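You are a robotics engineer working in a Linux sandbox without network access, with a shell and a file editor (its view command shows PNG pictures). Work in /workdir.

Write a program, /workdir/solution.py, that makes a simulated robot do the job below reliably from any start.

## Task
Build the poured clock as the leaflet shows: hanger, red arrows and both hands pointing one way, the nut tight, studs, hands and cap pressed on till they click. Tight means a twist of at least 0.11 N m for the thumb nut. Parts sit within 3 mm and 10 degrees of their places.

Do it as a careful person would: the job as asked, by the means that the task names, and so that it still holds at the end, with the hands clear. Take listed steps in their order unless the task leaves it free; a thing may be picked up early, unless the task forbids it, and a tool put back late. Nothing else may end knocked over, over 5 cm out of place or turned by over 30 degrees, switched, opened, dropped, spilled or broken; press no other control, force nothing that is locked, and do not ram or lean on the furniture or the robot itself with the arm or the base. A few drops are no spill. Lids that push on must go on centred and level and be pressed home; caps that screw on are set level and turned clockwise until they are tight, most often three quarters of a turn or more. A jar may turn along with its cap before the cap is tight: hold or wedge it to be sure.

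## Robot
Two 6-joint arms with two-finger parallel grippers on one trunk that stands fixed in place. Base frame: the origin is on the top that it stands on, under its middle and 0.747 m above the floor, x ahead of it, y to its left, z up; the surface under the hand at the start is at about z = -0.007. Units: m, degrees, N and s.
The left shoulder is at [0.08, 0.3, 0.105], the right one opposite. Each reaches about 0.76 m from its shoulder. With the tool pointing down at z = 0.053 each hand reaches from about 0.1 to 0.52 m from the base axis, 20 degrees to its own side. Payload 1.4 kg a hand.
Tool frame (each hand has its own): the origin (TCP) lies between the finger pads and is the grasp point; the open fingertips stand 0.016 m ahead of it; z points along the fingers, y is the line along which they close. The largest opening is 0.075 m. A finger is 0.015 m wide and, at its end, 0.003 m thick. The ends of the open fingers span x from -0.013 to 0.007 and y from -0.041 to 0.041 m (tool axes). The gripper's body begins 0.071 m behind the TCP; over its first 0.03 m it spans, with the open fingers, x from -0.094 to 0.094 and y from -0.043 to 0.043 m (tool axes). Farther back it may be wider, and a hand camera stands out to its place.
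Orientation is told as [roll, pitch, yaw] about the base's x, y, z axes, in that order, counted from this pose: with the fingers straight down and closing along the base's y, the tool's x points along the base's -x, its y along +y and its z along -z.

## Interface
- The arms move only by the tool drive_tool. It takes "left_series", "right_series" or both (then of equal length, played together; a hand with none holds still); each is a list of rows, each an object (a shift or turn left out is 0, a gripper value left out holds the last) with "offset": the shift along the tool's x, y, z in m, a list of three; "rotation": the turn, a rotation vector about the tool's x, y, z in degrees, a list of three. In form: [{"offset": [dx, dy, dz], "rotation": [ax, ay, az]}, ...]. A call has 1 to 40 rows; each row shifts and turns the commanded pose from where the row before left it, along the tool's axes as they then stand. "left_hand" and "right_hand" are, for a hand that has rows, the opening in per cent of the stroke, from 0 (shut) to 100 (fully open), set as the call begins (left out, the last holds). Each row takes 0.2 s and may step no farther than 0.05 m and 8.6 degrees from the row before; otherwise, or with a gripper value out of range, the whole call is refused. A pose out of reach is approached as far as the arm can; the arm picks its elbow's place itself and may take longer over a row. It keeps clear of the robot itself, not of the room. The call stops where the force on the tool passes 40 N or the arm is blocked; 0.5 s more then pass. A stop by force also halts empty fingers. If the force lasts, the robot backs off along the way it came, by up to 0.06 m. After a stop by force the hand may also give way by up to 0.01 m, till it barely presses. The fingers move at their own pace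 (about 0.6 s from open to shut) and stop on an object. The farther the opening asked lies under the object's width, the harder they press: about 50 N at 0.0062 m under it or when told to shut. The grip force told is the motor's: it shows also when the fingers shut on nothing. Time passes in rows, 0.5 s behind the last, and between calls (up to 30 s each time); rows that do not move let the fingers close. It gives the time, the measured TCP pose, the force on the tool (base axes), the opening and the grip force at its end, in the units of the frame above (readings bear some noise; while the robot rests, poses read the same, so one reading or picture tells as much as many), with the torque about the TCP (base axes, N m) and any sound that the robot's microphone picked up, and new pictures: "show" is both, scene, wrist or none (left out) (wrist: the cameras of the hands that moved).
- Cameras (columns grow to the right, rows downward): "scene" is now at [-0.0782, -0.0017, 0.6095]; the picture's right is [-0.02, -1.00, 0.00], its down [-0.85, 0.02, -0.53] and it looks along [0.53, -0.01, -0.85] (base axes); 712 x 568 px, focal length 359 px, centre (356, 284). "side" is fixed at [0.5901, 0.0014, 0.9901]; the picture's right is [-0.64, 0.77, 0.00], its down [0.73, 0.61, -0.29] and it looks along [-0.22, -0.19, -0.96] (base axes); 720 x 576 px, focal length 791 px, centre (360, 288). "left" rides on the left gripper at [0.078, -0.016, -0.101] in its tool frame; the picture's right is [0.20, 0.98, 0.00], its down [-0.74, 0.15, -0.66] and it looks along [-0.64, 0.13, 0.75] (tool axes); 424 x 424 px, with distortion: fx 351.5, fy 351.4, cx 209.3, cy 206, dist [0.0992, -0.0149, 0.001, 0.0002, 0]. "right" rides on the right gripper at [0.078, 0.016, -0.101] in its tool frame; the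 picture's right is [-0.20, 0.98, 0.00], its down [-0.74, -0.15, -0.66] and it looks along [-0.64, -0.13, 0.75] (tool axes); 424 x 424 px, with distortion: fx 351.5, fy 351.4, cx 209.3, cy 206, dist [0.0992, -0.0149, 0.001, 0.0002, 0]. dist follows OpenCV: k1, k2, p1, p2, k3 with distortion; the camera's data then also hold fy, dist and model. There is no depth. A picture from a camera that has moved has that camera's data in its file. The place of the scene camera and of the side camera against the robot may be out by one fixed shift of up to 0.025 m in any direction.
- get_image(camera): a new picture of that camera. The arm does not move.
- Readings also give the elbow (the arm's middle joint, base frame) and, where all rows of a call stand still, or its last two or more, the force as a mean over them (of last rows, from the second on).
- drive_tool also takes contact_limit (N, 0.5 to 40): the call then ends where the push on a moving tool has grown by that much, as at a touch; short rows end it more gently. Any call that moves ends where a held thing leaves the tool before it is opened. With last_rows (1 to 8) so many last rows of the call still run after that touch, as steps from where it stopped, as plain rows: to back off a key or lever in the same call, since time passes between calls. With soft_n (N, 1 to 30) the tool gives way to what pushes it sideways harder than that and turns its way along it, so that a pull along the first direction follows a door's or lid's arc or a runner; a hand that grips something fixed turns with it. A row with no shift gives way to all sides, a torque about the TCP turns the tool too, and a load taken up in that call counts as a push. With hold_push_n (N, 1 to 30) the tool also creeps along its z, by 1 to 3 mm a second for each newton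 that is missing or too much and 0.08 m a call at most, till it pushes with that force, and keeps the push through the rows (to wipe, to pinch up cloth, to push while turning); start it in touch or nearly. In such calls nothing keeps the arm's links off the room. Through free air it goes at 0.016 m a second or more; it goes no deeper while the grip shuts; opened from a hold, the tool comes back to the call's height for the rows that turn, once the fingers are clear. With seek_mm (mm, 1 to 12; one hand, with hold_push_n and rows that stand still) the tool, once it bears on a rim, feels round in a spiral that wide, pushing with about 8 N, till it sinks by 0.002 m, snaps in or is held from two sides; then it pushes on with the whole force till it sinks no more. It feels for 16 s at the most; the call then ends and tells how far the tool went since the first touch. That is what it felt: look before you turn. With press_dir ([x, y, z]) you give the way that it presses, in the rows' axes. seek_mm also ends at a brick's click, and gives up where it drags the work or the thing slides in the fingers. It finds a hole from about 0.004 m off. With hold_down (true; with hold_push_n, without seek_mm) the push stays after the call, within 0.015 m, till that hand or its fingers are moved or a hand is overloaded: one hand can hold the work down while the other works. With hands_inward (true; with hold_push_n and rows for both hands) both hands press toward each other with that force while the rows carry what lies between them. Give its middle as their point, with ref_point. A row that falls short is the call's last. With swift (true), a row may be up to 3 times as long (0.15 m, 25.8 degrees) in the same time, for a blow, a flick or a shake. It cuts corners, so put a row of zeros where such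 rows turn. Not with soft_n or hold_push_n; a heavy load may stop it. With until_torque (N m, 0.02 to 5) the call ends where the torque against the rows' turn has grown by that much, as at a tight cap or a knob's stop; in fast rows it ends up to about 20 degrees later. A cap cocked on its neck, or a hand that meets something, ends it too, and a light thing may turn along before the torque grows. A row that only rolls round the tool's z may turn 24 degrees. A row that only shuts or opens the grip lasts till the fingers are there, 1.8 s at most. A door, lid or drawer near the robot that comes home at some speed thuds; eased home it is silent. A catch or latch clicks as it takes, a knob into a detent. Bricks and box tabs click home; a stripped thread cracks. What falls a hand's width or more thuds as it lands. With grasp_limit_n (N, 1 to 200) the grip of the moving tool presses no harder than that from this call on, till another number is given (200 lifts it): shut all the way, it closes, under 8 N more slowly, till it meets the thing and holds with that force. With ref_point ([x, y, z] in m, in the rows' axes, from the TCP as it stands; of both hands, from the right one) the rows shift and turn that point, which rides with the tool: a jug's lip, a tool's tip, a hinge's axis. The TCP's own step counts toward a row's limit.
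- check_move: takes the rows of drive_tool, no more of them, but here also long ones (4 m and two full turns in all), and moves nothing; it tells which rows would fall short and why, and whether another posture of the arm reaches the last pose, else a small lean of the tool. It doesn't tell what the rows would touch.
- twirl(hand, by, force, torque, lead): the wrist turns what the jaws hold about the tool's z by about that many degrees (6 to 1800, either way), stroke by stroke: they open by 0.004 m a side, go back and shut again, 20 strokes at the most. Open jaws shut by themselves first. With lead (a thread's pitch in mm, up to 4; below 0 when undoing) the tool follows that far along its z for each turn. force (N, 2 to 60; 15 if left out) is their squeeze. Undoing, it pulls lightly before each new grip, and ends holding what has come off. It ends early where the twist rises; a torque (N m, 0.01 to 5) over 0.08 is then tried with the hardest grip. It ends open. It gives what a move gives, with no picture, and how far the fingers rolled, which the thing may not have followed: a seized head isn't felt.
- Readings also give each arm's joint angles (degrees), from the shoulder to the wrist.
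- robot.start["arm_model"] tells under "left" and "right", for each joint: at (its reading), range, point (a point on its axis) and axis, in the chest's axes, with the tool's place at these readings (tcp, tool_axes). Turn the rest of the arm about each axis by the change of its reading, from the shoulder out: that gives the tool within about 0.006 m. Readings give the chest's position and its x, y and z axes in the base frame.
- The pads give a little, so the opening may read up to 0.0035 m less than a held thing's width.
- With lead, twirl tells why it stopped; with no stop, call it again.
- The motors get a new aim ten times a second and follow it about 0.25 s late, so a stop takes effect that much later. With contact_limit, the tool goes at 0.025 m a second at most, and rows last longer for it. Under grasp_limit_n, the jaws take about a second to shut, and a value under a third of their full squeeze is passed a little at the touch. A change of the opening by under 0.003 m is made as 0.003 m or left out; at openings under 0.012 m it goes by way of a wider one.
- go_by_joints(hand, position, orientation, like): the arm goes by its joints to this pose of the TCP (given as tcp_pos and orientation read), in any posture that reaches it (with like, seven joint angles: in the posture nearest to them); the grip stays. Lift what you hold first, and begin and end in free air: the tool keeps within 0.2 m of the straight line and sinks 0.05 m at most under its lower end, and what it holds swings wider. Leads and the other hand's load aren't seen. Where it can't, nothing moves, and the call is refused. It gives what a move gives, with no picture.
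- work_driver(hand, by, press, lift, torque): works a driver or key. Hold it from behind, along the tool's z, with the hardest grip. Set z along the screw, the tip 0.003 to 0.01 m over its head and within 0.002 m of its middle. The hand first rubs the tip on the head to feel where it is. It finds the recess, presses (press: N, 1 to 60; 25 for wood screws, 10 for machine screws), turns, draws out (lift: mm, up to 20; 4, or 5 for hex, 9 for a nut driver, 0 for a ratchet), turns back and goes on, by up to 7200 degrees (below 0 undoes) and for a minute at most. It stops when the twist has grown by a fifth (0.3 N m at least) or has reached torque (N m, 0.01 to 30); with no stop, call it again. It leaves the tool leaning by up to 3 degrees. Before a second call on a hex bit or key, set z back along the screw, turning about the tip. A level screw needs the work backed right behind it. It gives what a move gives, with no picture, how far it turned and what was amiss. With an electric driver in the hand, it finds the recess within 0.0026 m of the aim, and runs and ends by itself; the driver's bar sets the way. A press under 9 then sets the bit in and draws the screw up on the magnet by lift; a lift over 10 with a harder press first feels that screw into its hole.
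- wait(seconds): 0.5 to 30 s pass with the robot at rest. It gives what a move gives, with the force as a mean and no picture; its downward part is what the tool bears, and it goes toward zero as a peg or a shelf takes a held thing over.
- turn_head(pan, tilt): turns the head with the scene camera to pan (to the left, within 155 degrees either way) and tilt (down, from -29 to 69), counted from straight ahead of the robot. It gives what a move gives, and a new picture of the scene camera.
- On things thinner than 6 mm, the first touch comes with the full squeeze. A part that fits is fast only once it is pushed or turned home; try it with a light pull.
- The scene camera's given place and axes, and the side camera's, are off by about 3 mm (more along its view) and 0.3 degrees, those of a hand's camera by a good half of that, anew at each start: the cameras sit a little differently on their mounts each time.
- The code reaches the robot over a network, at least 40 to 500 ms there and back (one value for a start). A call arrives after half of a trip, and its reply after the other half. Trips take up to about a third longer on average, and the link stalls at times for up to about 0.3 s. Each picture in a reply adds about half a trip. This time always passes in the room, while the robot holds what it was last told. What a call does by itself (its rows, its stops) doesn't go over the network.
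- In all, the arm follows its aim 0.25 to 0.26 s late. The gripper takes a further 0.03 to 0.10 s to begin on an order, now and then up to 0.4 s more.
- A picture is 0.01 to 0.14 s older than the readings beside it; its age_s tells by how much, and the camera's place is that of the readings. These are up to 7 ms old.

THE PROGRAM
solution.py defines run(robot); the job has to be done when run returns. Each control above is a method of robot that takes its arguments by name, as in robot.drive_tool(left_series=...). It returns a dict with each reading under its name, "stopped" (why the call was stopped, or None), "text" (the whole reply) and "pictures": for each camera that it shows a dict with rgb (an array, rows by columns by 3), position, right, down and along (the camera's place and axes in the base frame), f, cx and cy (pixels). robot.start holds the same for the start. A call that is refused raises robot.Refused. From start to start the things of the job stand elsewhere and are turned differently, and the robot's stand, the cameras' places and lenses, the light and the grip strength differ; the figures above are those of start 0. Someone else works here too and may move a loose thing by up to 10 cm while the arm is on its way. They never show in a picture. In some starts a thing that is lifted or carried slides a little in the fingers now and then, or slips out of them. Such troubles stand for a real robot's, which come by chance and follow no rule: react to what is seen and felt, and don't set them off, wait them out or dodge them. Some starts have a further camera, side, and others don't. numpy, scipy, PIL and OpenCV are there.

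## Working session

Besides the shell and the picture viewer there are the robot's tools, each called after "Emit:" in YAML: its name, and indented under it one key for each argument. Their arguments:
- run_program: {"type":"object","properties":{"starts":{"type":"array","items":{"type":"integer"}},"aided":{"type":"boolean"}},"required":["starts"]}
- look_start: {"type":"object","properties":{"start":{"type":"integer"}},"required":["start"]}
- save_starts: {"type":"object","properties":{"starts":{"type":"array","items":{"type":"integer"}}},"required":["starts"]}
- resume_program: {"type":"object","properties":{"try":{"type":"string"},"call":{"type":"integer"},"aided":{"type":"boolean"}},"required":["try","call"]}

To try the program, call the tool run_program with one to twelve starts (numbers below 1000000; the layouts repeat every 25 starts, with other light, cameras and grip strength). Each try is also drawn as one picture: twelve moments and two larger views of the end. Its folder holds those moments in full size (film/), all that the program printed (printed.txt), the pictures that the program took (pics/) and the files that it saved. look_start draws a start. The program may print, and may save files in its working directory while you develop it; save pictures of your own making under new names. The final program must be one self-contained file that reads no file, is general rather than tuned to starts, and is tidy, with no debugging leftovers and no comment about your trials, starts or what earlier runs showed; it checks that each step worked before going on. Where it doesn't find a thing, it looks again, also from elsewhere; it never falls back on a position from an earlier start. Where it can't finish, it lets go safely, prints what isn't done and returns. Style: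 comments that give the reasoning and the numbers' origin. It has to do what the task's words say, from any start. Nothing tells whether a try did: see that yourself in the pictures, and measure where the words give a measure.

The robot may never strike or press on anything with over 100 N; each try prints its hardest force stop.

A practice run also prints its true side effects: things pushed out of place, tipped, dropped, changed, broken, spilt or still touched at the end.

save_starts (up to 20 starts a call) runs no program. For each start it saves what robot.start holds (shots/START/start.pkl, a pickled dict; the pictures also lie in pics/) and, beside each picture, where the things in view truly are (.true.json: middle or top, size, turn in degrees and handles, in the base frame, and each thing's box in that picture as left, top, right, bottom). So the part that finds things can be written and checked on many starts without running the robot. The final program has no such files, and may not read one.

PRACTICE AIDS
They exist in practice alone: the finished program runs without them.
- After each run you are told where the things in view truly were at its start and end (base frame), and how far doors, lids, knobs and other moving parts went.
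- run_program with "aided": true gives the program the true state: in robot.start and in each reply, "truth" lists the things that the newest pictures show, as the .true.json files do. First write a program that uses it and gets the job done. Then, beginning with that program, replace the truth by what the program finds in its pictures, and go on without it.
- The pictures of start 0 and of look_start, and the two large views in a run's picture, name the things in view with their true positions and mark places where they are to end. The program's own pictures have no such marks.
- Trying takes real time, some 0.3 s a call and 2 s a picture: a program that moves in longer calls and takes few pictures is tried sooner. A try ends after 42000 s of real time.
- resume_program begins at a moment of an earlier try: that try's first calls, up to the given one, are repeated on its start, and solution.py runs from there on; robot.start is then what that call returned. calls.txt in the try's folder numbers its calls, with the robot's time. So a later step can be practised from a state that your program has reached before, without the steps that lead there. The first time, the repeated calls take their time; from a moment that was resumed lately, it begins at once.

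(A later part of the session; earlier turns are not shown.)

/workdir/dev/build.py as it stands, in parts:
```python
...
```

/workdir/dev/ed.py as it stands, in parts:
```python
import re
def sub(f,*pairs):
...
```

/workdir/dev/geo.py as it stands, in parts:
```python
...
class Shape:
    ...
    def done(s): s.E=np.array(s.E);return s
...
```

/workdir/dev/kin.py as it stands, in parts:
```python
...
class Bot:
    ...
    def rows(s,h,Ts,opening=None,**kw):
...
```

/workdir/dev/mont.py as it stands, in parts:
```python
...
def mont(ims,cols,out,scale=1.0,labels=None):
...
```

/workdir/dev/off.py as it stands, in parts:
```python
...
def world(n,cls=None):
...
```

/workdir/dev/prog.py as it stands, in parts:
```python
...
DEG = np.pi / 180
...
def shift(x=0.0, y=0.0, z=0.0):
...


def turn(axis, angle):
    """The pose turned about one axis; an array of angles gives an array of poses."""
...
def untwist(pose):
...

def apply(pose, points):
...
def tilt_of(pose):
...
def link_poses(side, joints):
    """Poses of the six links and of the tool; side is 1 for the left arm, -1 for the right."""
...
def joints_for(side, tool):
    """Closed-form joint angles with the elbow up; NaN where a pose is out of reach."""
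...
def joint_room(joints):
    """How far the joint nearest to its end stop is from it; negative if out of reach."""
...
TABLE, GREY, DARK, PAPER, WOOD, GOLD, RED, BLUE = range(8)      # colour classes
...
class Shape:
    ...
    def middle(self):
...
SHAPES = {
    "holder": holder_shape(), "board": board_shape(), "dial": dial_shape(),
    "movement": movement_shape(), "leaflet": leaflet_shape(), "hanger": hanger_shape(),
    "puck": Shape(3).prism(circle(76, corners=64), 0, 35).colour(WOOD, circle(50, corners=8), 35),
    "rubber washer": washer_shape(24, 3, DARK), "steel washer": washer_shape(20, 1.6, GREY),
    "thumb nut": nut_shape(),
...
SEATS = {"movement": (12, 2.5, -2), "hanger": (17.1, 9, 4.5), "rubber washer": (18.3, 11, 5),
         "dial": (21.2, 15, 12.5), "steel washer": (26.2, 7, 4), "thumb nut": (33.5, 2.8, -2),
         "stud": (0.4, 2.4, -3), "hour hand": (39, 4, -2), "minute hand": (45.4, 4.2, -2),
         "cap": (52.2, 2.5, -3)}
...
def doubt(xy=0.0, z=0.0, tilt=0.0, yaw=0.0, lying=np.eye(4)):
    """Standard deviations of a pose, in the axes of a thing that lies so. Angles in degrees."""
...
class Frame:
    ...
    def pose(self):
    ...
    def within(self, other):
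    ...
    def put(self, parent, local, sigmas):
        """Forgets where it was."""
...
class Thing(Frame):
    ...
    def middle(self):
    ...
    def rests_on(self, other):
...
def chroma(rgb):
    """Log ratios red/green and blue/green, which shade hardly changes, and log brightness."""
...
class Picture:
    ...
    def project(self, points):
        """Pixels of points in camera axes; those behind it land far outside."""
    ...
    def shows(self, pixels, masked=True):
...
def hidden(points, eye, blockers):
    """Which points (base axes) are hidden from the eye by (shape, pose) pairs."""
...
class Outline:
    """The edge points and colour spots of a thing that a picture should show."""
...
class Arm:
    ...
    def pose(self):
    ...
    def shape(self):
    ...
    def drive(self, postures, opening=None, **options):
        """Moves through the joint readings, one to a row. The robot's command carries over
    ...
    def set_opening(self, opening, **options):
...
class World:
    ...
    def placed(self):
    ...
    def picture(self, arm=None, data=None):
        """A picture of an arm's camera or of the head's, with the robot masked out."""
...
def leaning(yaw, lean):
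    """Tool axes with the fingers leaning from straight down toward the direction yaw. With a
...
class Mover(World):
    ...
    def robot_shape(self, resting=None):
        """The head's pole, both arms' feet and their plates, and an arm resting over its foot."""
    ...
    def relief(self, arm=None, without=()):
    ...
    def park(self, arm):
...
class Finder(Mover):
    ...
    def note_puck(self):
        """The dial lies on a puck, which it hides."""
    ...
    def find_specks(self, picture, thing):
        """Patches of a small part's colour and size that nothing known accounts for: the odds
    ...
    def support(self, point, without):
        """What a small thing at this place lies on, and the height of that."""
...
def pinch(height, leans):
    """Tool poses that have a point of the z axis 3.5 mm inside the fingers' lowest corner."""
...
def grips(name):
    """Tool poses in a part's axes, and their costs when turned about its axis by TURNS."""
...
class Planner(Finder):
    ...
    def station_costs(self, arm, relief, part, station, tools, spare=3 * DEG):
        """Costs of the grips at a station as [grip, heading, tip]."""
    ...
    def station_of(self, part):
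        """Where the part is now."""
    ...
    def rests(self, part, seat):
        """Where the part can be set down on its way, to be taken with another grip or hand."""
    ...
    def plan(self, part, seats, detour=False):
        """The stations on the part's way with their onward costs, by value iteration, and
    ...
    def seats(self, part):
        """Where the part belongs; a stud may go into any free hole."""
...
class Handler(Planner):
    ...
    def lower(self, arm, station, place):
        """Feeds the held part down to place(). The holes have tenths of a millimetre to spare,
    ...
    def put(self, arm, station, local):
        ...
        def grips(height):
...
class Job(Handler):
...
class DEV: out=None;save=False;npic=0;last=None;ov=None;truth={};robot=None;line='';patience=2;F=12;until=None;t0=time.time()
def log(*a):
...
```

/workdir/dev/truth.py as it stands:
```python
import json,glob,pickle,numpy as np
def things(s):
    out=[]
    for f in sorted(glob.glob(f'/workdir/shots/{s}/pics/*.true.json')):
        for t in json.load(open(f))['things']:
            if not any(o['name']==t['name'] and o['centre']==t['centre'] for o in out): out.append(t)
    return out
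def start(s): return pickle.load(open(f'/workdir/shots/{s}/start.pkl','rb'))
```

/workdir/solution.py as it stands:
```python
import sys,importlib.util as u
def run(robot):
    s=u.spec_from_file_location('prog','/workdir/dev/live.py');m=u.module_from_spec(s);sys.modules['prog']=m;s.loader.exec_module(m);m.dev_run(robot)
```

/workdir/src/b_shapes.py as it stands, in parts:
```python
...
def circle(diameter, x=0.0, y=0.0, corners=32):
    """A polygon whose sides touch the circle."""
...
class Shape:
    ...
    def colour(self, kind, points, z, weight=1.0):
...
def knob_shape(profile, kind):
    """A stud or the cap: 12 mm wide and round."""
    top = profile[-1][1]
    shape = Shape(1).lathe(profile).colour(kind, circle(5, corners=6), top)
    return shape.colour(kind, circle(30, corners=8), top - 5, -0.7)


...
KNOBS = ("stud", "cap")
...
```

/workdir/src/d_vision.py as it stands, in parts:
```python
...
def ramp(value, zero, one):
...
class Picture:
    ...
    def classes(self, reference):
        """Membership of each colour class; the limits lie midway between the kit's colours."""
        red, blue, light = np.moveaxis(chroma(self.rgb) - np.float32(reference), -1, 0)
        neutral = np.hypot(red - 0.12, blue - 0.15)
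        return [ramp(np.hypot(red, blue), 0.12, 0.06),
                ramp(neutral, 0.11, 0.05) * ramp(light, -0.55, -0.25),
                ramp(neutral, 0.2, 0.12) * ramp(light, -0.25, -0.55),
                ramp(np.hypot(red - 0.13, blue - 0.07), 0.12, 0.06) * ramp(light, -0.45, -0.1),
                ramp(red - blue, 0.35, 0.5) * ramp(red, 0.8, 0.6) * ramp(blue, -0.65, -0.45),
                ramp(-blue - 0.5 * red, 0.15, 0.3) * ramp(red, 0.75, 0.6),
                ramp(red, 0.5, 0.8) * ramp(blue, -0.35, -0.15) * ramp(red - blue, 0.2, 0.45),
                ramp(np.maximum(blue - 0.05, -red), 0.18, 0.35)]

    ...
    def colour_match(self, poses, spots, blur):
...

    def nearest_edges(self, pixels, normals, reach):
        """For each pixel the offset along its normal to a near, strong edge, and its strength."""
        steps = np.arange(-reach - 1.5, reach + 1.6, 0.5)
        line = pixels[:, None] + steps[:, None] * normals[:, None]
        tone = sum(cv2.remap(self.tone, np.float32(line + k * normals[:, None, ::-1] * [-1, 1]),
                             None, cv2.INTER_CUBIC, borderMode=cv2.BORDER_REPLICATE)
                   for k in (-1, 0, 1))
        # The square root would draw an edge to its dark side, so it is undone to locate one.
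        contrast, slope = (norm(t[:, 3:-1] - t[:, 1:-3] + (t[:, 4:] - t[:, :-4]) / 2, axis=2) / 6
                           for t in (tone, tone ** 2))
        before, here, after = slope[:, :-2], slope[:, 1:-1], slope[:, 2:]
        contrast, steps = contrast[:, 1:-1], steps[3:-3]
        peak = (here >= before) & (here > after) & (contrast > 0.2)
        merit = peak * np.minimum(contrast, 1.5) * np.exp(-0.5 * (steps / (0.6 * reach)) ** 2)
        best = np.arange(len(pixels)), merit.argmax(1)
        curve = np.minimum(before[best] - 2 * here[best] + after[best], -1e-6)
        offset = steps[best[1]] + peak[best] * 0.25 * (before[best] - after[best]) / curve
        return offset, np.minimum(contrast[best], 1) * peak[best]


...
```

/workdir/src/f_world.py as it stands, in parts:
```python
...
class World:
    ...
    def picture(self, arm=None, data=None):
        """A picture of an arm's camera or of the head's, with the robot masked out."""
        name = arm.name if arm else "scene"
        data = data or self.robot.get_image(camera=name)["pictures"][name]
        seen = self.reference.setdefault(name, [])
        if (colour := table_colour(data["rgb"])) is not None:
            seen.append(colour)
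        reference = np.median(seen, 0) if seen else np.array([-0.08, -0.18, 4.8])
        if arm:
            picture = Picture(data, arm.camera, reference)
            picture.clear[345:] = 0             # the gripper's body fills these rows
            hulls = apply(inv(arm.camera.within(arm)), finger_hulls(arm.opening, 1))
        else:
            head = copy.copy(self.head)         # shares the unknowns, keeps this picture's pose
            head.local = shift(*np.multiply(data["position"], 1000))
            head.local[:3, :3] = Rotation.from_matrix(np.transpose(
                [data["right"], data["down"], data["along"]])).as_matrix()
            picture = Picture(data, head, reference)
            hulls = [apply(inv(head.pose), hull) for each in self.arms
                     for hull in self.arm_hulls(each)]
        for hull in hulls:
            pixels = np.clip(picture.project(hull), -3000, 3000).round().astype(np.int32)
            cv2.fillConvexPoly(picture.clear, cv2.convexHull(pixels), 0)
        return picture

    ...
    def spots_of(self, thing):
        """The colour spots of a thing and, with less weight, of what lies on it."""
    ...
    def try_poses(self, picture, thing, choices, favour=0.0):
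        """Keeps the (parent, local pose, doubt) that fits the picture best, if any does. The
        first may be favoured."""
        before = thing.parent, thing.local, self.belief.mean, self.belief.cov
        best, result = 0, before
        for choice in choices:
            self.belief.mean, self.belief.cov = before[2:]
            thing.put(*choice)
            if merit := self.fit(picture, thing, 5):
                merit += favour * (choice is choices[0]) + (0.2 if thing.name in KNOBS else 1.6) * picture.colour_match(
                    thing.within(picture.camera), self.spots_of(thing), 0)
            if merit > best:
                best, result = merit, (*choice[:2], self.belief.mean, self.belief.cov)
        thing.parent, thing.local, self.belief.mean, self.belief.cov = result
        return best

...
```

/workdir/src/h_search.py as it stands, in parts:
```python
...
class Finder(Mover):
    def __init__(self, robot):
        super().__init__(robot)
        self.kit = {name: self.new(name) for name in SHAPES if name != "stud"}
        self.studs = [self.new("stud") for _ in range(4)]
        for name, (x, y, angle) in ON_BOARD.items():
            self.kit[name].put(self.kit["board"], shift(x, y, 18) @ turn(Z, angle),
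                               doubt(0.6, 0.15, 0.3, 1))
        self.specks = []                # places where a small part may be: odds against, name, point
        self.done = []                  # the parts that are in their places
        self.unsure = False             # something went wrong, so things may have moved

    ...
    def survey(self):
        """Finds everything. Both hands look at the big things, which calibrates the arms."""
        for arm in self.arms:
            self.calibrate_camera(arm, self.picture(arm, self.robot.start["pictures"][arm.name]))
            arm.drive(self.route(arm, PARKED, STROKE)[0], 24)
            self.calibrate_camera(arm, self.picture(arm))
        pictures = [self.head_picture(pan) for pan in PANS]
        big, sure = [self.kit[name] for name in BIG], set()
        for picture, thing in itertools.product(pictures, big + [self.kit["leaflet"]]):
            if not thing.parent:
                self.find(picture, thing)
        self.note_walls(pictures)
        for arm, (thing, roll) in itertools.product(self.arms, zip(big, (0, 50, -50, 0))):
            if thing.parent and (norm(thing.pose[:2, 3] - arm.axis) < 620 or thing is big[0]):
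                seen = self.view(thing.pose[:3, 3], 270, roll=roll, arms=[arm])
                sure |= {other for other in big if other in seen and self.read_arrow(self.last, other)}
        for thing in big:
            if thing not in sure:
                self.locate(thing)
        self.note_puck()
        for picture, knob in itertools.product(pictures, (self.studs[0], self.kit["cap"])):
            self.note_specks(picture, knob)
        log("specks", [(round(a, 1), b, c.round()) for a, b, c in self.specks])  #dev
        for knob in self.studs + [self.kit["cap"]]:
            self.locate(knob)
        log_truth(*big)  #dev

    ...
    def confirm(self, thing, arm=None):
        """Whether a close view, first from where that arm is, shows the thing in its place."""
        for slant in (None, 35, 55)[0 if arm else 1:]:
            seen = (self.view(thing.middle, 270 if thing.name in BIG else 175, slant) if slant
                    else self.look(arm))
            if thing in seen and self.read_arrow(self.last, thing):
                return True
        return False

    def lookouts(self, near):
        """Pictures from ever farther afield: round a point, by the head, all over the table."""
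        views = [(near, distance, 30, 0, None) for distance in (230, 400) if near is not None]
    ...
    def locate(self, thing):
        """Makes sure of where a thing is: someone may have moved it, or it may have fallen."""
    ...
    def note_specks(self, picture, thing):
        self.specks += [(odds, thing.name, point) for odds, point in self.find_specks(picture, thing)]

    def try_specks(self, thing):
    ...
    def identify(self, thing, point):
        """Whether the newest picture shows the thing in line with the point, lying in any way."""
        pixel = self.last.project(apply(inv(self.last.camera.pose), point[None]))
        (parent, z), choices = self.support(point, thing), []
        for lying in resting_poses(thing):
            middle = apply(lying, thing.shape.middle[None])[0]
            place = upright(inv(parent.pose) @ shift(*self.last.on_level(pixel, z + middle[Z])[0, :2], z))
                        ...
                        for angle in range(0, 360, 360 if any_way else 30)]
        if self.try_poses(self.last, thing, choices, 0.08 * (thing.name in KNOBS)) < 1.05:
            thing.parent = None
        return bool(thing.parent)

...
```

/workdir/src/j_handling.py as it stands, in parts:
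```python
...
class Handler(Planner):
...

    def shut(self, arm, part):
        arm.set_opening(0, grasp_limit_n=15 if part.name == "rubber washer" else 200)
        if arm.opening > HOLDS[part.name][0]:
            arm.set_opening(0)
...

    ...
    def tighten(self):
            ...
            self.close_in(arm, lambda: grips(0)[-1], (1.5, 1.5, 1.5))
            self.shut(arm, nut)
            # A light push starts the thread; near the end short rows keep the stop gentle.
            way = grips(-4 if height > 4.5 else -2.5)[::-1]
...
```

View /workdir/v/a.png

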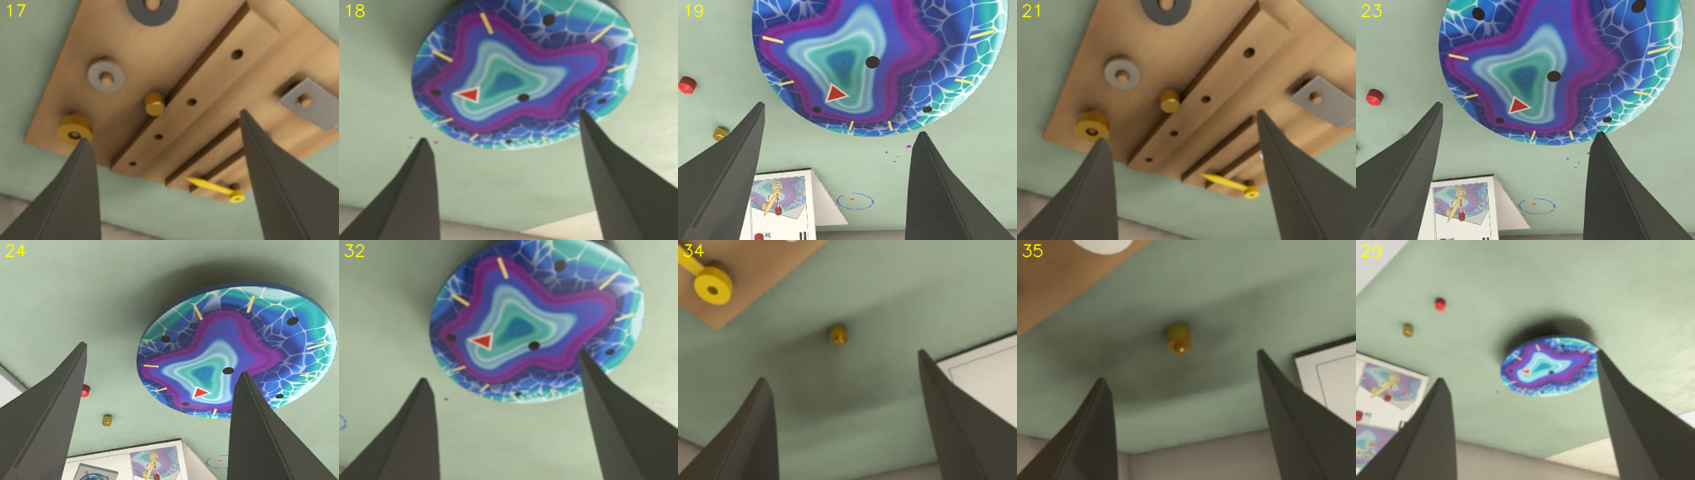

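```bash
cd /workdir/dev; cat > t_id.py <<'E'
from prog import *
from mont import mont
import glob
def load(run,i):
    w,arm,data=pickle.load(open(f'/workdir/runs/{run}/ov/{i:03d}.pkl','rb'))
    for t in w.things: t.shape=SHAPES[t.name]
    w.last=w.picture(arm,data);return w
if __name__=='__main__':
    DEV.out=sys.stdout;ims=[]
    for i in eval(sys.argv[2]):
        w=load(sys.argv[1],i);s=[s for s in w.studs if not s.parent][0]
        sp=list(w.find_specks(w.last,s));print([(round(a,1),b.round()) for a,b in sp],[w.support(b,s)[1] for a,b in sp])
        g=(w.last.layers[0][...,GOLD]*255).astype(np.uint8);x0,y0,x1,y1=eval(sys.argv[3])
        ims+=[cv2.resize(a[y0:y1,x0:x1],None,fx=3,fy=3,interpolation=cv2.INTER_CUBIC) for a in (w.last.rgb[...,::-1],np.dstack([g]*3))]
    mont(ims,6,'/workdir/v/a.png',1,list(range(len(ims))))
E
python t_id.py 036_start6 "[17,34,35]" 155,80,245,170
```

```text
[(np.float64(0.5), array([ 268., -418.,   10.])), (np.float64(0.7), array([ 268., -480.,   12.])), (np.float64(0.6), array([ 330., -486.,   10.]))] [np.float64(1.770772017370879), np.float64(1.770772017370879), np.float64(1.770772017370879)]
[(np.float64(0.1), array([ 476., -489.,    1.]))] [np.float64(-7.3617543221993955)]
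[(np.float64(0.1), array([ 475., -489.,    1.]))] [np.float64(-7.403427126063458)]
```

View /workdir/v/a.png

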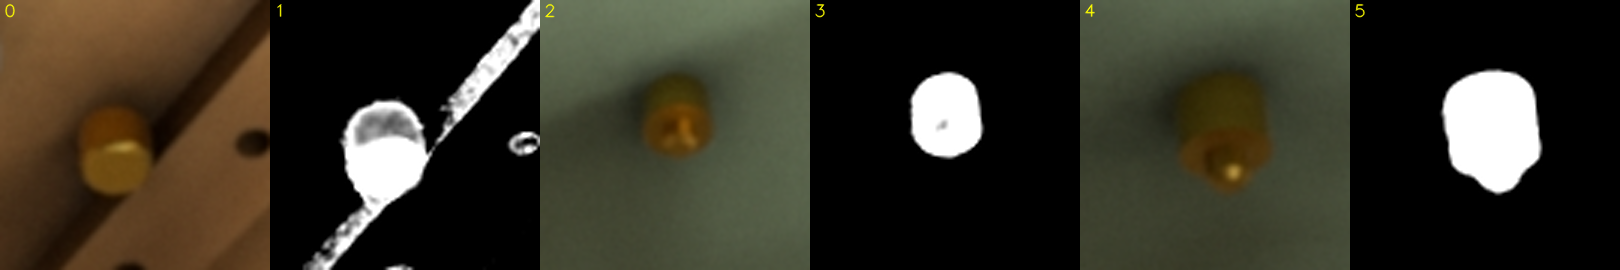

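```bash
cd /workdir/dev; cat > t_gold.py <<'E'
from t_id import *
import random
random.seed(0)
for run in ['036_start2','036_start6','036_start8','036_start16','032_start21']:
    F=sorted(glob.glob(f'/workdir/runs/{run}/ov/*.pkl'))[5:60];S=[];B=[]
    for f in F:
        try: w,arm,data=pickle.load(open(f,'rb'))
        except Exception as e: continue
        if arm is None: continue
        p=w.picture(arm,data);c=chroma(p.rgb)-np.median(w.reference[arm.name],0);g=-c[...,1]-.5*c[...,0]
        for t in w.studs+[w.kit['thumb nut']]:
            if t.rests_on(w.table) and len(Outline(p,t,w.placed()).edges)>20:
                u=p.project(apply(inv(p.camera.pose),t.middle[None]))[0].round().astype(int)
                if p.shows(u): S.append(np.median(g[u[1]-3:u[1]+4,u[0]-3:u[0]+4]))
        b=w.kit['board']
        if b.parent:
            for y in(-42,-18):
                P=apply(b.pose,np.array([[x,y,13] for x in range(-70,70,10)],float));P=P[~hidden(P,p.camera.pose[:3,3],[(o.shape,q) for o,q in w.placed().items()])]
                u=p.project(apply(inv(p.camera.pose),P));u=u[p.shows(u)].round().astype(int)
                if len(u)>5: B.append(np.median(g[u[:,1],u[:,0]]))
    print(run,len(S),np.percentile(S,[0,10,50,90]) if S else '',len(B),np.percentile(B,[10,50,90,100]))
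E
OMP_NUM_THREADS=1 python t_gold.py
```

```text
036_start2 30 [0.32 0.42 0.79 0.89] 18 [0.07 0.12 0.18 0.25]
036_start6 10 [0.49 0.61 0.68 0.97] 7 [0.09 0.2  0.31 0.31]
036_start8 20 [0.01 0.46 0.76 0.99] 10 [0.07 0.15 0.23 0.24]
036_start16 27 [0.09 0.62 0.81 0.9 ] 8 [0.1  0.2  0.23 0.27]Traceback (most recent call last):
  File "/workdir/dev/t_gold.py", line 21, in <module>
    print(run,len(S),np.percentile(S,[0,10,50,90]) if S else '',len(B),np.percentile(B,[10,50,90,100]))
                                                                       ~~~~~~~~~~~~~^^^^^^^^^^^^^^^^^^
    return _quantile_unchecked(
        a, q, axis, out, overwrite_input, method, keepdims, weights)
    return _ureduce(a,
                    func=_quantile_ureduce_func,
    ...<5 lines>...
                    overwrite_input=overwrite_input,
                    method=method)
    r = func(a, **kwargs)
    result = _quantile(arr,
                       quantiles=q,
    ...<2 lines>...
                       out=out,
                       weights=wgt)
    slices_having_nans = np.isnan(arr[-1, ...])
                                  ~~~^^^^^^^^^
IndexError: index -1 is out of bounds for axis 0 with size 0
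```

```bash
cd /workdir/dev; PYTHONPATH=. python - <<'E'
from ed import *
sub('d_vision.py','''        return [ramp(np.hypot(red, blue), 0.12, 0.06),''','''        paling = 0 if isinstance(self.camera.parent, Arm) else 0.14     # of a stud seen from afar
        return [ramp(np.hypot(red, blue), 0.12, 0.06),''','ramp(-blue - 0.5 * red, 0.15, 0.3) * ramp(red, 0.75, 0.6),','ramp(paling - blue - 0.5 * red, 0.29, 0.44) * ramp(red + paling, 0.89, 0.74),',
'''    def nearest_edges(self''','''    def cover(self, thing):
        """How much more of the thing's silhouette has its colour than has not, in mm squared."""
        pose, inside = thing.within(self.camera), np.zeros_like(self.clear)
        for _, corners in thing.shape.solids:
            self.fill(inside, apply(pose, corners), 1)
        member = self.layers[0][inside & self.clear > 0, int(thing.shape.spots[0, 3])]
        return (2 * member - 1).sum() * (pose[Z, 3] / self.focal[0]) ** 2

    def fill(self, mask, corners, value):
        """Paints a convex solid, given in camera axes, into the mask."""
        pixels = np.clip(self.project(corners), -3000, 3000).round().astype(np.int32)
        cv2.fillConvexPoly(mask, cv2.convexHull(pixels), value)

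    def nearest_edges(self''','(pose[Z, 3] / self.focal[0]) ** 2','((pose @ [*thing.shape.middle, 1])[Z] / self.focal[0]) ** 2')
sub('f_world.py','''            pixels = np.clip(picture.project(hull), -3000, 3000).round().astype(np.int32)
            cv2.fillConvexPoly(picture.clear, cv2.convexHull(pixels), 0)
''','''            picture.fill(picture.clear, hull, 0)
''','''                merit += favour * (choice is choices[0]) + (0.2 if thing.name in KNOBS else 1.6) * picture.colour_match(
                    thing.within(picture.camera), self.spots_of(thing), 0)
''','''                merit += favour * (choice is choices[0]) + (
                    picture.cover(thing) / 150 if thing.name in KNOBS else
                    1.6 * picture.colour_match(thing.within(picture.camera), self.spots_of(thing), 0))
                DEV.line += f"={merit:.2f}"  #dev
''')
sub('b_shapes.py','''.colour(kind, circle(5, corners=6), top)
''','''.colour(kind, circle(5, corners=6), top)
    shape.colour(kind, circle(10, corners=6), profile[0][1])
''')
sub('h_search.py','''        self.done = [] ''','''        self.tried = []                 # and the places that have been looked at for nothing
        self.done = [] ''','''            self.locate(knob)
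''','''            with contextlib.suppress(Trouble):      # it is looked for again when it is needed
                self.locate(knob)
''','''            self.specks = []
''','''            self.specks, self.tried = [], []
''','''        self.specks += [(odds, thing.name, point) for odds, point in self.find_specks(picture, thing)]
''','''        for odds, point in self.find_specks(picture, thing):
            odds += 1.5 * sum(norm(point - place) < 14 for place in self.tried)
            if odds < 3.3:
                self.specks.append((odds, thing.name, point))
''','''                    return True
        return False

    def identify''','''                    return True
            self.tried.append(point)
        return False

    def identify''','''        if self.try_poses(self.last, thing, choices, 0.08 * (thing.name in KNOBS)) < 1.05:''','''        favour, least = (0.05, 1.4) if thing.name in KNOBS else (0, 1.05)
        if self.try_poses(self.last, thing, choices, favour) < least:''')
sub('j_handling.py','''    def shut(self, arm, part):
        arm.set_opening(0, grasp_limit_n=15 if part.name == "rubber washer" else 200)
''','''    def shut(self, arm, part, force=200):
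        arm.set_opening(0, grasp_limit_n=15 if part.name == "rubber washer" else force)
''','''            self.shut(arm, nut)
''','''            self.shut(arm, nut, 7)      # slowly: a jerk would turn the movement under the dial
            arm.drive([arm.aim], 0, grasp_limit_n=200)
''')
E
cat > t_id2.py <<'E'
from t_id import *
for i in eval(sys.argv[2]):
    w=load(sys.argv[1],i);s=[s for s in w.studs if not s.parent][0];DEV.line=''
    sp=sorted(w.find_specks(w.last,s),key=lambda s:s[0]);ok=w.identify(s,sp[0][1])
    import re;print(i,[(round(float(a),1),b.round()) for a,b in sp],ok,round(tilt_of(s.pose)/DEG),re.sub(r' stud| m[0-9.]*','',DEV.line))
E
python build.py; python t_id2.py 036_start6 "[13,14,17,34,35]"
```

```text
13 [(0.0, array([ 266., -460.,    8.])), (0.1, array([ 156., -183.,   -0.])), (3.1, array([ 149., -104.,   42.]))] True 90 (16 0.81 0.6)=1.41!(17 0.76 0.7)(18 0.83 0.5)=1.52
14 [(0.0, array([ 155., -181.,    1.])), (0.3, array([ 262., -445.,    9.])), (2.7, array([ 149., -107.,   41.]))] True 0 (53 0.98 0.6)=1.96!(57 0.23 0.7)!(53 0.62 0.2)!(47 0.45 0.6)!(39 0.46 0.8)!(42 0.43 0.8)!(45 0.36 0.7)!(57 0.47 0.8)!(55 0.42 0.2)!(59 0.39 0.7)!(67 0.51 0.9)!(66 0.48 1.0)!(58 0.36 0.8)!(62 0.44 0.8)
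17 [(0.3, array([ 265., -467.,   12.])), (2.3, array([ 270., -444.,   10.]))] True 0 (34 0.85 1.0)=2.19!(40 0.50 0.9)!(37 0.27 0.8)!(31 0.55 0.8)(33 0.73 1.0)=2.02(35 0.80 0.9)=2.10(30 0.83 0.9)=2.12!(34 0.53 1.0)!(37 0.35 0.9)!(41 0.41 0.9)!(33 0.47 0.9)!(42 0.57 1.0)!(37 0.54 0.8)!(42 0.57 1.0)
34 [(0.1, array([ 476., -489.,    1.]))] True 90 (34 0.88 0.7)=1.82!(46 0.59 0.5)!(42 0.40 0.6)!(42 0.43 0.7)!(41 0.37 0.8)(36 0.94 0.8)=1.86(35 0.83 0.7)=1.73(39 0.87 0.7)=1.76!(42 0.33 0.7)!(42 0.36 0.7)!(43 0.40 0.5)!(43 0.58 0.6)!(43 0.70 0.4)(47 0.83 0.6)=1.75
35 [(0.0, array([ 475., -488.,    1.]))] True 180 !(49 0.59 0.8)!(67 0.45 0.8)!(58 0.45 0.4)!(56 0.39 0.4)!(53 0.34 0.8)(43 0.79 0.8)=1.82(40 0.72 0.8)=1.78(41 0.76 0.7)=1.80!(46 0.46 0.7)!(54 0.44 0.8)!(61 0.39 0.6)!(67 0.40 0.7)!(65 0.52 0.7)(57 0.89 0.6)=1.90
```

```bash
cd /workdir/dev; cat > t_ly.py <<'E'
from off import *
for n in eval(sys.argv[1]):
    j=world(n);j.note_puck()
    for name in list(SEATS)[:6]:
        p=j.kit[name];s=j.seats(p)[0];p.put(s.parent,s.local@shift(z=-5.9*(name=='thumb nut')),doubt());j.done.append(p)
    p=max(j.studs,key=lambda s:tilt_of(s.pose));print(n,p.pose[:3,3].round(),'axis',p.pose[:3,2],'dial',j.kit['dial'].pose[:3,3].round())
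    tools,own=grips('stud');le=np.round(np.arctan2(tools[:,0,2],-tools[:,2,2])/DEG).astype(int)
    for a in j.arms:
        r=j.relief(a,[p]);c=j.station_costs(a,r,p,j.station_of(p),tools).min((1,2));print(a.name,'pick',le[np.isfinite(c)])
        c=np.min([j.station_costs(a,r,p,s,tools).min((1,2)) for s in j.seats(p)],0);print('   seat',le[np.isfinite(c)][[0,-1]])
        for k in (0,1):
            c=np.min([j.station_costs(a,r,p,s,tools).min((1,2)) for s in j.rests(p,None)[k::2]],0);print('   rest',k,le[np.isfinite(c)][[0,-1]] if k==0 else le[np.isfinite(c)])
E
OMP_NUM_THREADS=1 python t_ly.py "[1,5,12,22]"
```

```text
1 [ 344. -103.    0.] axis [ 0.16 -0.99  0.  ] dial [324. 115.  27.]
left pick []
   seat [-56  64]
   rest 0 [-44  48]
   rest 1 [ 64  68  75  85  95 105 115]
right pick []
   seat [-56  64]
   rest 0 [-44  48]
   rest 1 [ 64  68  75  85  95 105 115]
5 [ 332. -214.    6.] axis [ 0.19 -0.98  0.  ] dial [355.  46.  25.]
left pick []
   seat [-60  64]
   rest 0 [-44  48]
   rest 1 [ 64  68  75  85  95 105 115]
right pick []
   seat [-60  64]
   rest 0 [-44  48]
   rest 1 [ 64  68  75  85  95 105 115]
12 [ 358. -195.    8.] axis [-1.   -0.09  0.  ] dial [404.   8.  27.]
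left pick []
   seat [-60  64]
   rest 0 [-44  48]
   rest 1 [ 64  68  75  85  95 105 115]
right pick []
   seat [-60  64]
   rest 0 [-44  48]
   rest 1 [ 64  68  75  85  95 105 115]
22 [ 360. -484.    9.] axis [ 0. -0. -1.] dial [ 412. -229.   28.]
left pick []
   seat [-56  64]
   rest 0 [-44  48]
   rest 1 [ 64  68  75  85  95 105 115]
right pick [-145 -135  145]
   seat [-60  64]
   rest 0 [-44  48]
   rest 1 [ 64  68  75  85  95 105 115]
```

```bash
cd /workdir/dev; cat > t_map.py <<'E'
from off import *
from mont import mont
ims=[]
for n,sel in eval(sys.argv[1]):
    j=world(n);j.note_puck()
    p=max(j.studs,key=lambda s:tilt_of(s.pose)) if sel=='t' else j.kit[sel] if sel!='x' else max(j.studs,key=lambda s:j.plan(s,[j.station_of(s)])[1])
    r=j.relief(j.arms[0 if p.middle[1]>0 else 1],[p]);c=p.middle;R=60
    im=np.full((6*R,6*R,3),255,np.uint8);S=[]
    for t,q in list(j.placed().items())+[(None,np.eye(4))]:
        for pl,co in (t.shape if t else j.robot_shape()).solids: P=apply(q,co);S.append((P[:,2].max()+99*(t is p),P,t))
    for z,P,t in sorted(S,key=lambda s:s[0]):
        h=cv2.convexHull(np.int32(np.round((R-(P[:,[1,0]]-c[[1,0]]))*3)));g=int(np.clip(230-6*(z-j.table.pose[2,3]),30,255));cv2.fillConvexPoly(im,h,(0,0,255) if t is p else (g,g,g))
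    ims.append(im);print(n,sel,c.round(),[round(norm(c[:2]-a.axis)) for a in j.arms])
mont(ims,5,'/workdir/v/a.png',.8,[n for n,_ in eval(sys.argv[1])])
E
OMP_NUM_THREADS=1 python t_map.py "[(1,'t'),(5,'t'),(12,'t'),(22,'t'),(5,'cap'),(24,'x'),(13,'movement'),(18,'movement'),(19,'cap')]"
```

```text
1 t [ 345. -110.    0.] [499, 343]
5 t [ 333. -221.    6.] [588, 284]
12 t [ 351. -196.    8.] [575, 309]
22 t [ 360. -484.    2.] [839, 352]
5 cap [ 61. -57.  -2.] [357, 243]
24 x [89. 36.  2.] [266, 337]
13 movement [104.  10.  18.] [293, 313]
18 movement [164. 283.  18.] [105, 592]
19 cap [119. 356.   3.] [81, 659]
```

View /workdir/v/a.png

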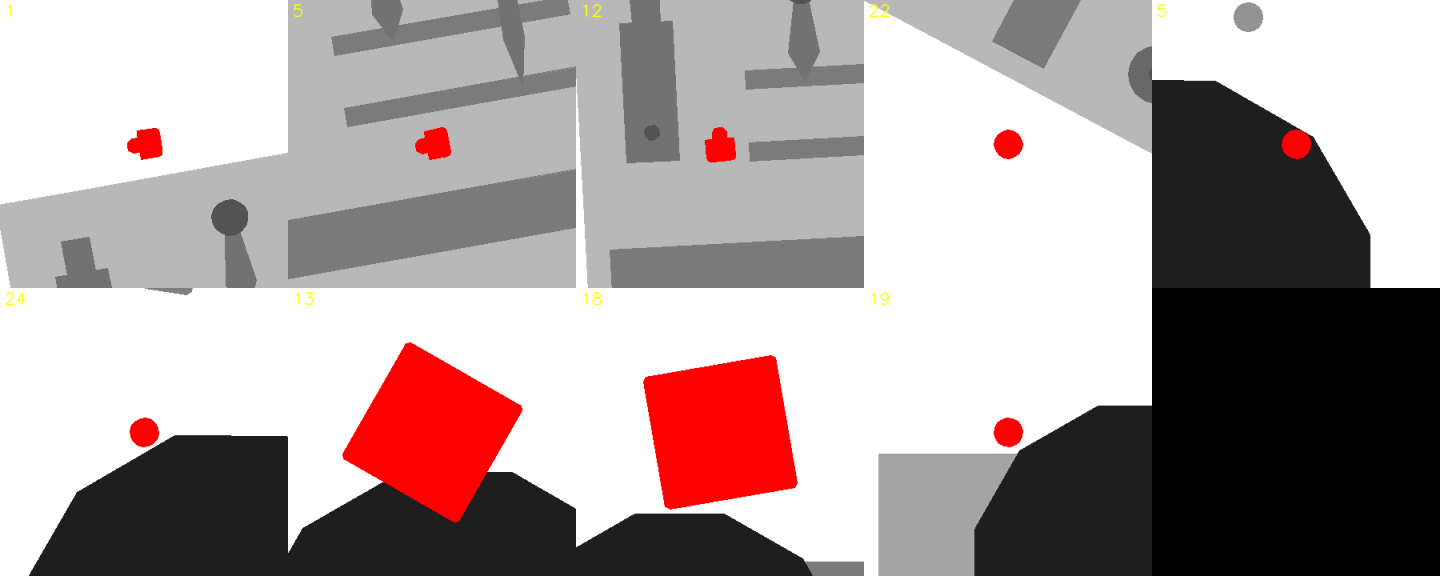

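```bash
cd /workdir/dev; python - <<'E'
import cv2
from mont import mont
ims=[]
for n,(x0,y0) in ((5,(270,330)),(13,(250,320)),(18,(60,290)),(19,(40,300))):
    import glob;f=glob.glob(f'/workdir/shots/{n}/**/*scene*.png',recursive=True)[0];im=cv2.imread(f)
    ims.append(cv2.resize((255*(im[y0:y0+180,x0:x0+200]/255.)**.7).astype('uint8'),None,fx=2,fy=2,interpolation=cv2.INTER_CUBIC))
mont(ims,4,'/workdir/v/a.png',1,[5,13,18,19])
E
grep -h -o "would meet[^'\"]*" ../runs/*/log.txt ../runs/*/printed.txt | sort | uniq -c; grep -l check_move *.py
```

```text
      2 would meet the robot
m3.py
```

View /workdir/v/a.png

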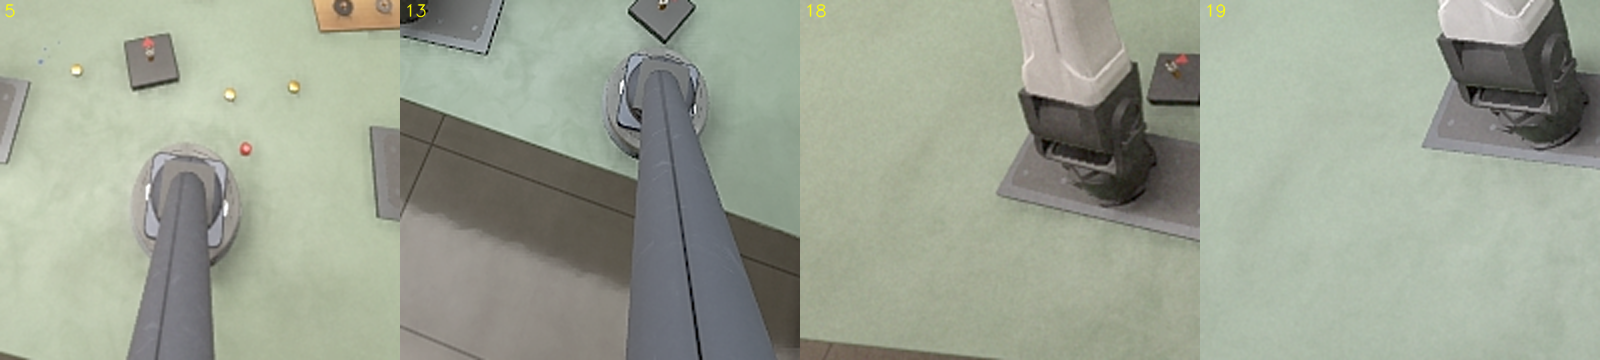

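```bash
cd /workdir; cat > dev/m12.py <<'E'
def main(robot,job):
    job=Job(robot)
    for a in job.arms: job.park(a)
    def ok(arm,T,show=False):
        q=joints_for(arm.side,T)
        if joint_room(q)<0: return 'j'
        P=link_poses(arm.side,np.linspace(arm.aim,q,7)[1:])[6];rows=[];c=arm.command
        for p in P:
            s=untwist(inv(c)@p);c=p;rows.append({'offset':(s[:3]/1e3).tolist(),'rotation':(s[3:]/DEG).tolist()})
        r=robot.check_move(**{arm.name+'_series':rows});t=r['text']
        if show: log(t)
        res.append((arm.side,T,q,t))
        return 'B' if 'meet' in t else 'x' if 'short' in t and 'no row' not in t.lower() else '.'
    res=[];L,R=job.arms
    ok(L,shift(60+200,300,5)@pinch(0,0.),True);ok(L,shift(60+105,300,5)@pinch(0,0.),True)
    for r in (70,81,92,105,120,140):
        out=''
        for roll in (0,60,90,115):
            out+=f'  {roll}:'+''.join(ok(L,shift(60,300)@turn(Z,.7)@shift(r,0,3)@turn(Y,inw*DEG)@turn(Z,roll*DEG)@pinch(0,0.)) for inw in (-8,0,8,16,24,32))
        log(r,out)
    for name,p in (('cap5',(61,-57)),('stud24',(89,36)),('x',(70,0))):
        for a in (L,R):
            log(name,a.name,' '.join(f'{le}:'+''.join(ok(a,shift(*p,0)@turn(Z,y*DEG)@pinch(0,le*DEG)) for y in range(0,360,30)) for le in (0,25)))
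    for x in (150,164,180):
        log('far',x,' '.join(f'{le}:'+''.join(ok(R,shift(x,283,20)@turn(Z,y*DEG)@pinch(0,le*DEG)) for y in (70,80,90,100,110,120)) for le in (32,40,48,56)))
    pickle.dump(res,open('res.pkl','wb'))
E
python dev/build.py m12.py
```

```text
(no output)
```

Emit:
run_program:
  starts: [19]
  aided: true

```text
start 19: the program ran to its end; ended at 35 s after 310 calls; force stops 0; side effects: none; picture: runs/038_start19/film.png
truly, at the start (base frame, m): clock holder middle [0.317, 0.087, 0.014], turned 91.0 degrees; clock movement middle [0.119, 0.063, 0.026], turned 37.0 degrees; steel hanger middle [0.365, -0.125, 0.016], turned -80.0 degrees; rubber washer middle [0.228, -0.148, 0.017], turned -170.0 degrees; poured dial middle [0.28, 0.299, 0.035], turned -110.0 degrees; steel washer middle [0.236, -0.197, 0.016], turned -170.0 degrees; thumb nut middle [0.245, -0.246, 0.019], turned -170.0 degrees; hour stud middle [0.318, -0.171, 0.012], turned 156.0 degrees; hour stud middle [0.165, -0.02, 0.004], turned 99.0 degrees; hour stud middle [0.173, -0.119, 0.004], turned 9.0 degrees; hour stud middle [0.48, -0.233, 0.004], turned -128.0 degrees; hour hand middle [0.393, -0.186, 0.018], turned 100.0 degrees; minute hand middle [0.388, -0.237, 0.018], turned 100.0 degrees; red cap middle [0.119, 0.356, 0.003], turned 112.0 degrees; wooden puck middle [0.28, 0.299, 0.015], turned -150.0 degrees; parts board middle [0.322, -0.193, 0.01], turned -80.0 degrees
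truly, at the end (base frame, m): clock holder middle [0.317, 0.087, 0.014], turned 91.0 degrees; clock movement middle [0.119, 0.063, 0.026], turned 37.0 degrees; steel hanger middle [0.365, -0.125, 0.016], turned -80.0 degrees; rubber washer middle [0.228, -0.148, 0.017], turned -170.0 degrees; poured dial middle [0.28, 0.299, 0.035], turned -110.0 degrees; steel washer middle [0.236, -0.197, 0.016], turned -170.0 degrees; thumb nut middle [0.245, -0.246, 0.019], turned -170.0 degrees; hour stud middle [0.318, -0.171, 0.012], turned 156.0 degrees; hour stud middle [0.165, -0.02, 0.004], turned 99.0 degrees; hour stud middle [0.173, -0.119, 0.004], turned 9.0 degrees; hour stud middle [0.48, -0.233, 0.004], turned -128.0 degrees; hour hand middle [0.393, -0.186, 0.018], turned 100.0 degrees; minute hand middle [0.388, -0.237, 0.018], turned 100.0 degrees; red cap middle [0.119, 0.356, 0.003], turned 112.0 degrees; wooden puck middle [0.28, 0.299, 0.015], turned -150.0 degrees; parts board middle [0.322, -0.193, 0.01], turned -80.0 degrees
```

```bash
cd /workdir; tail -n +3 runs/038_start19/log.txt | cut -c1-330
```

```text
every row is in reach
left hand would fall short: row 6 (row 6: the arm would meet the robot's body; short by 0.074 m and 8.0 degrees; no clear posture reaches the last pose from here; it does with the tool turned by [0.0, 30.0, 0.0] degrees about the base axes)
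70   0:BBBBBB  60:BBBBBB  90:BBBBBB  115:BBBBBB
81   0:BBBBBB  60:BBBBBB  90:BBBBBB  115:BBBBBB
92   0:BBBBB.  60:BBBBBB  90:BBBBBB  115:BBBBBB
105   0:BBBBB.  60:BBBB..  90:BBBBBB  115:BBBBB.
120   0:BBBB..  60:BB....  90:BBBB..  115:BBB...
140   0:BBB...  60:B.....  90:BB....  115:BB....
cap5 left 0:.BjjjBBBB.BB 25:BjjjjjBBBBBB
cap5 right 0:.BBBBBBBjjjB 25:BBBB..Bjjjjj
stud24 left 0:B.jjjBBBBBB. 25:Bjjjjj..BBBB
stud24 right 0:.B.BBBBjjjj. 25:.BBBBB.jjjjj
x left 0:B.jjjBBBBBBB 25:Bjjjjj.BBBBB
x right 0:BBBBBBBBjjj. 25:BBBBBB.jjjjj
far 150 32:BBBBBj 40:BBBBBB 48:BBBBBB 56:BBBBB.
far 164 32:BBBBjj 40:BBBBBB 48:BBBBB. 56:BBBB..
far 180 32:BBBBjj 40:BBBBBB 48:BBB... 56:BB....
end 310 calls 0 pictures real 42s cpu 1s
```

```bash
cd /workdir; cat > dev/m12.py <<'E'
def main(robot,job):
    job=Job(robot);rng=np.random.default_rng(1);res=[]
    for a in job.arms: job.park(a)
    for op in (23,67):
        for a in job.arms: a.set_opening(op)
        for zone,N in (('own',550),('pole',500),('other',200),('any',250)):
            k=0
            while k<N:
                arm=job.arms[rng.integers(2)];an=rng.uniform(-1.7,1.7);u=np.array([np.cos(an),np.sin(an)]);z=rng.uniform(0,30) if rng.random()<.6 else rng.uniform(0,200)
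                p={'own':arm.axis+u*rng.uniform(55,190),'pole':u*rng.uniform(50,150),'other':arm.axis*[1,-1]+u*rng.uniform(50,160),'any':arm.axis+u*rng.uniform(150,420)}[zone]
                T=shift(*p,z)@leaning(rng.uniform(0,7),rng.uniform(-45,90 if zone=='any' else 55)*DEG)@turn(X,rng.normal(0,15)*DEG)
                if zone=='any' and rng.random()<.5: T=T@turn(Z,rng.uniform(-2,2))
                q=joints_for(arm.side,T)
                if joint_room(q)<DEG: continue
                k+=1;P=link_poses(arm.side,np.linspace(arm.aim,q,6)[1:])[6];rows=[];c=arm.command
                for p in P:
                    s=untwist(inv(c)@p);c=p;rows.append({'offset':(s[:3]/1e3).tolist(),'rotation':(s[3:]/DEG).tolist()})
                try: res.append((zone,op,arm.side,T,q,robot.check_move(**{arm.name+'_series':rows})['text']))
                except robot.Refused as e: log(e)
    pickle.dump(res,open('res.pkl','wb'));log(robot.check_move(**{arm.name+'_series':rows}).keys())
E
python dev/build.py m12.py
```

```text
(no output)
```

Emit:
run_program:
  starts: [19]
  aided: true

```text
start 19: the program ran to its end; ended at 306 s after 3007 calls; force stops 0; side effects: none; picture: runs/039_start19/film.png
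truly, at the start (base frame, m): clock holder middle [0.317, 0.087, 0.014], turned 91.0 degrees; clock movement middle [0.119, 0.063, 0.026], turned 37.0 degrees; steel hanger middle [0.365, -0.125, 0.016], turned -80.0 degrees; rubber washer middle [0.228, -0.148, 0.017], turned -170.0 degrees; poured dial middle [0.28, 0.299, 0.035], turned -110.0 degrees; steel washer middle [0.236, -0.197, 0.016], turned -170.0 degrees; thumb nut middle [0.245, -0.246, 0.019], turned -170.0 degrees; hour stud middle [0.318, -0.171, 0.012], turned 156.0 degrees; hour stud middle [0.165, -0.02, 0.004], turned 99.0 degrees; hour stud middle [0.173, -0.119, 0.004], turned 9.0 degrees; hour stud middle [0.48, -0.233, 0.004], turned -128.0 degrees; hour hand middle [0.393, -0.186, 0.018], turned 100.0 degrees; minute hand middle [0.388, -0.237, 0.018], turned 100.0 degrees; red cap middle [0.119, 0.356, 0.003], turned 112.0 degrees; wooden puck middle [0.28, 0.299, 0.015], turned -150.0 degrees; parts board middle [0.322, -0.193, 0.01], turned -80.0 degrees
truly, at the end (base frame, m): clock holder middle [0.317, 0.087, 0.014], turned 91.0 degrees; clock movement middle [0.119, 0.063, 0.026], turned 37.0 degrees; steel hanger middle [0.365, -0.125, 0.016], turned -80.0 degrees; rubber washer middle [0.228, -0.148, 0.017], turned -170.0 degrees; poured dial middle [0.28, 0.299, 0.035], turned -110.0 degrees; steel washer middle [0.236, -0.197, 0.016], turned -170.0 degrees; thumb nut middle [0.245, -0.246, 0.019], turned -170.0 degrees; hour stud middle [0.318, -0.171, 0.012], turned 156.0 degrees; hour stud middle [0.165, -0.02, 0.004], turned 99.0 degrees; hour stud middle [0.173, -0.119, 0.004], turned 9.0 degrees; hour stud middle [0.48, -0.233, 0.004], turned -128.0 degrees;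 hour hand middle [0.393, -0.186, 0.018], turned 100.0 degrees; minute hand middle [0.388, -0.237, 0.018], turned 100.0 degrees; red cap middle [0.119, 0.356, 0.003], turned 112.0 degrees; wooden puck middle [0.28, 0.299, 0.015], turned -150.0 degrees; parts board middle [0.322, -0.193, 0.01], turned -80.0 degrees
```

```bash
cd /workdir; tail -n 2 runs/039_start19/log.txt | cut -c1-330; python - <<'E'
import pickle,re,collections
R=pickle.load(open('runs/039_start19/res.pkl','rb'))
print(collections.Counter((r[0],r[1],(re.search(r'row 5: ([^;]*)',r[5]) or [0,'ok' if 'every' in r[5] else 'earlier'])[1][:40]) for r in R))
print([r[5][:200] for r in R if 'row 5:' not in r[5] and 'every' not in r[5]][:3])
E
```

```text
dict_keys(['stopped', 'text', 'every row is in reach', 'truth', 'pictures'])
end 3007 calls 0 pictures real 342s cpu 10s
Counter({('own', 23, 'ok'): 285, ('pole', 67, "the arm would meet the robot's body"): 275, ('pole', 23, 'ok'): 270, ('own', 67, 'ok'): 237, ('own', 67, "the arm would meet the robot's body"): 236, ('any', 23, 'ok'): 228, ('any', 67, 'ok'): 225, ('own', 23, "the arm would meet the robot's body"): 216, ('pole', 67, 'ok'): 210, ('pole', 23, "the arm would meet the robot's body"): 208, ('own', 67, 'earlier'): 77, ('other', 67, "the arm would meet the robot's body"): 75, ('other', 23, 'ok'): 72, ('other', 67, 'the arm would meet the other arm'): 72, ('other', 23, 'the arm would meet the other arm'): 64, ('other', 23, "the arm would meet the robot's body"): 64, ('other', 67, 'ok'): 53, ('own', 23, 'earlier'): 49, ('any', 67, "the arm would meet the robot's body"): 23, ('pole', 23, 'earlier'): 22, ('any', 23, "the arm would meet the robot's body"): 21, ('pole', 67, 'earlier'): 14, ('any', 67, 'earlier'): 2, ('any', 23, 'earlier'): 1, ('pole', 67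, 'the arm would meet the other arm'): 1})
["right hand would fall short: row 4, 5 (row 4: the arm would meet the robot's body; short by 0.006 m and 0.0 degrees; no clear posture reaches the last pose from here; it does with the tool turned by [", "left hand would fall short: row 4, 5 (row 4: the arm would meet the robot's body; short by 0.013 m and 2.0 degrees; no clear posture reaches the last pose from here)", "right hand would fall short: row 4, 5 (row 4: the arm would meet the robot's body; short by 0.036 m and 9.0 degrees; no clear posture reaches the last pose from here)"]
```

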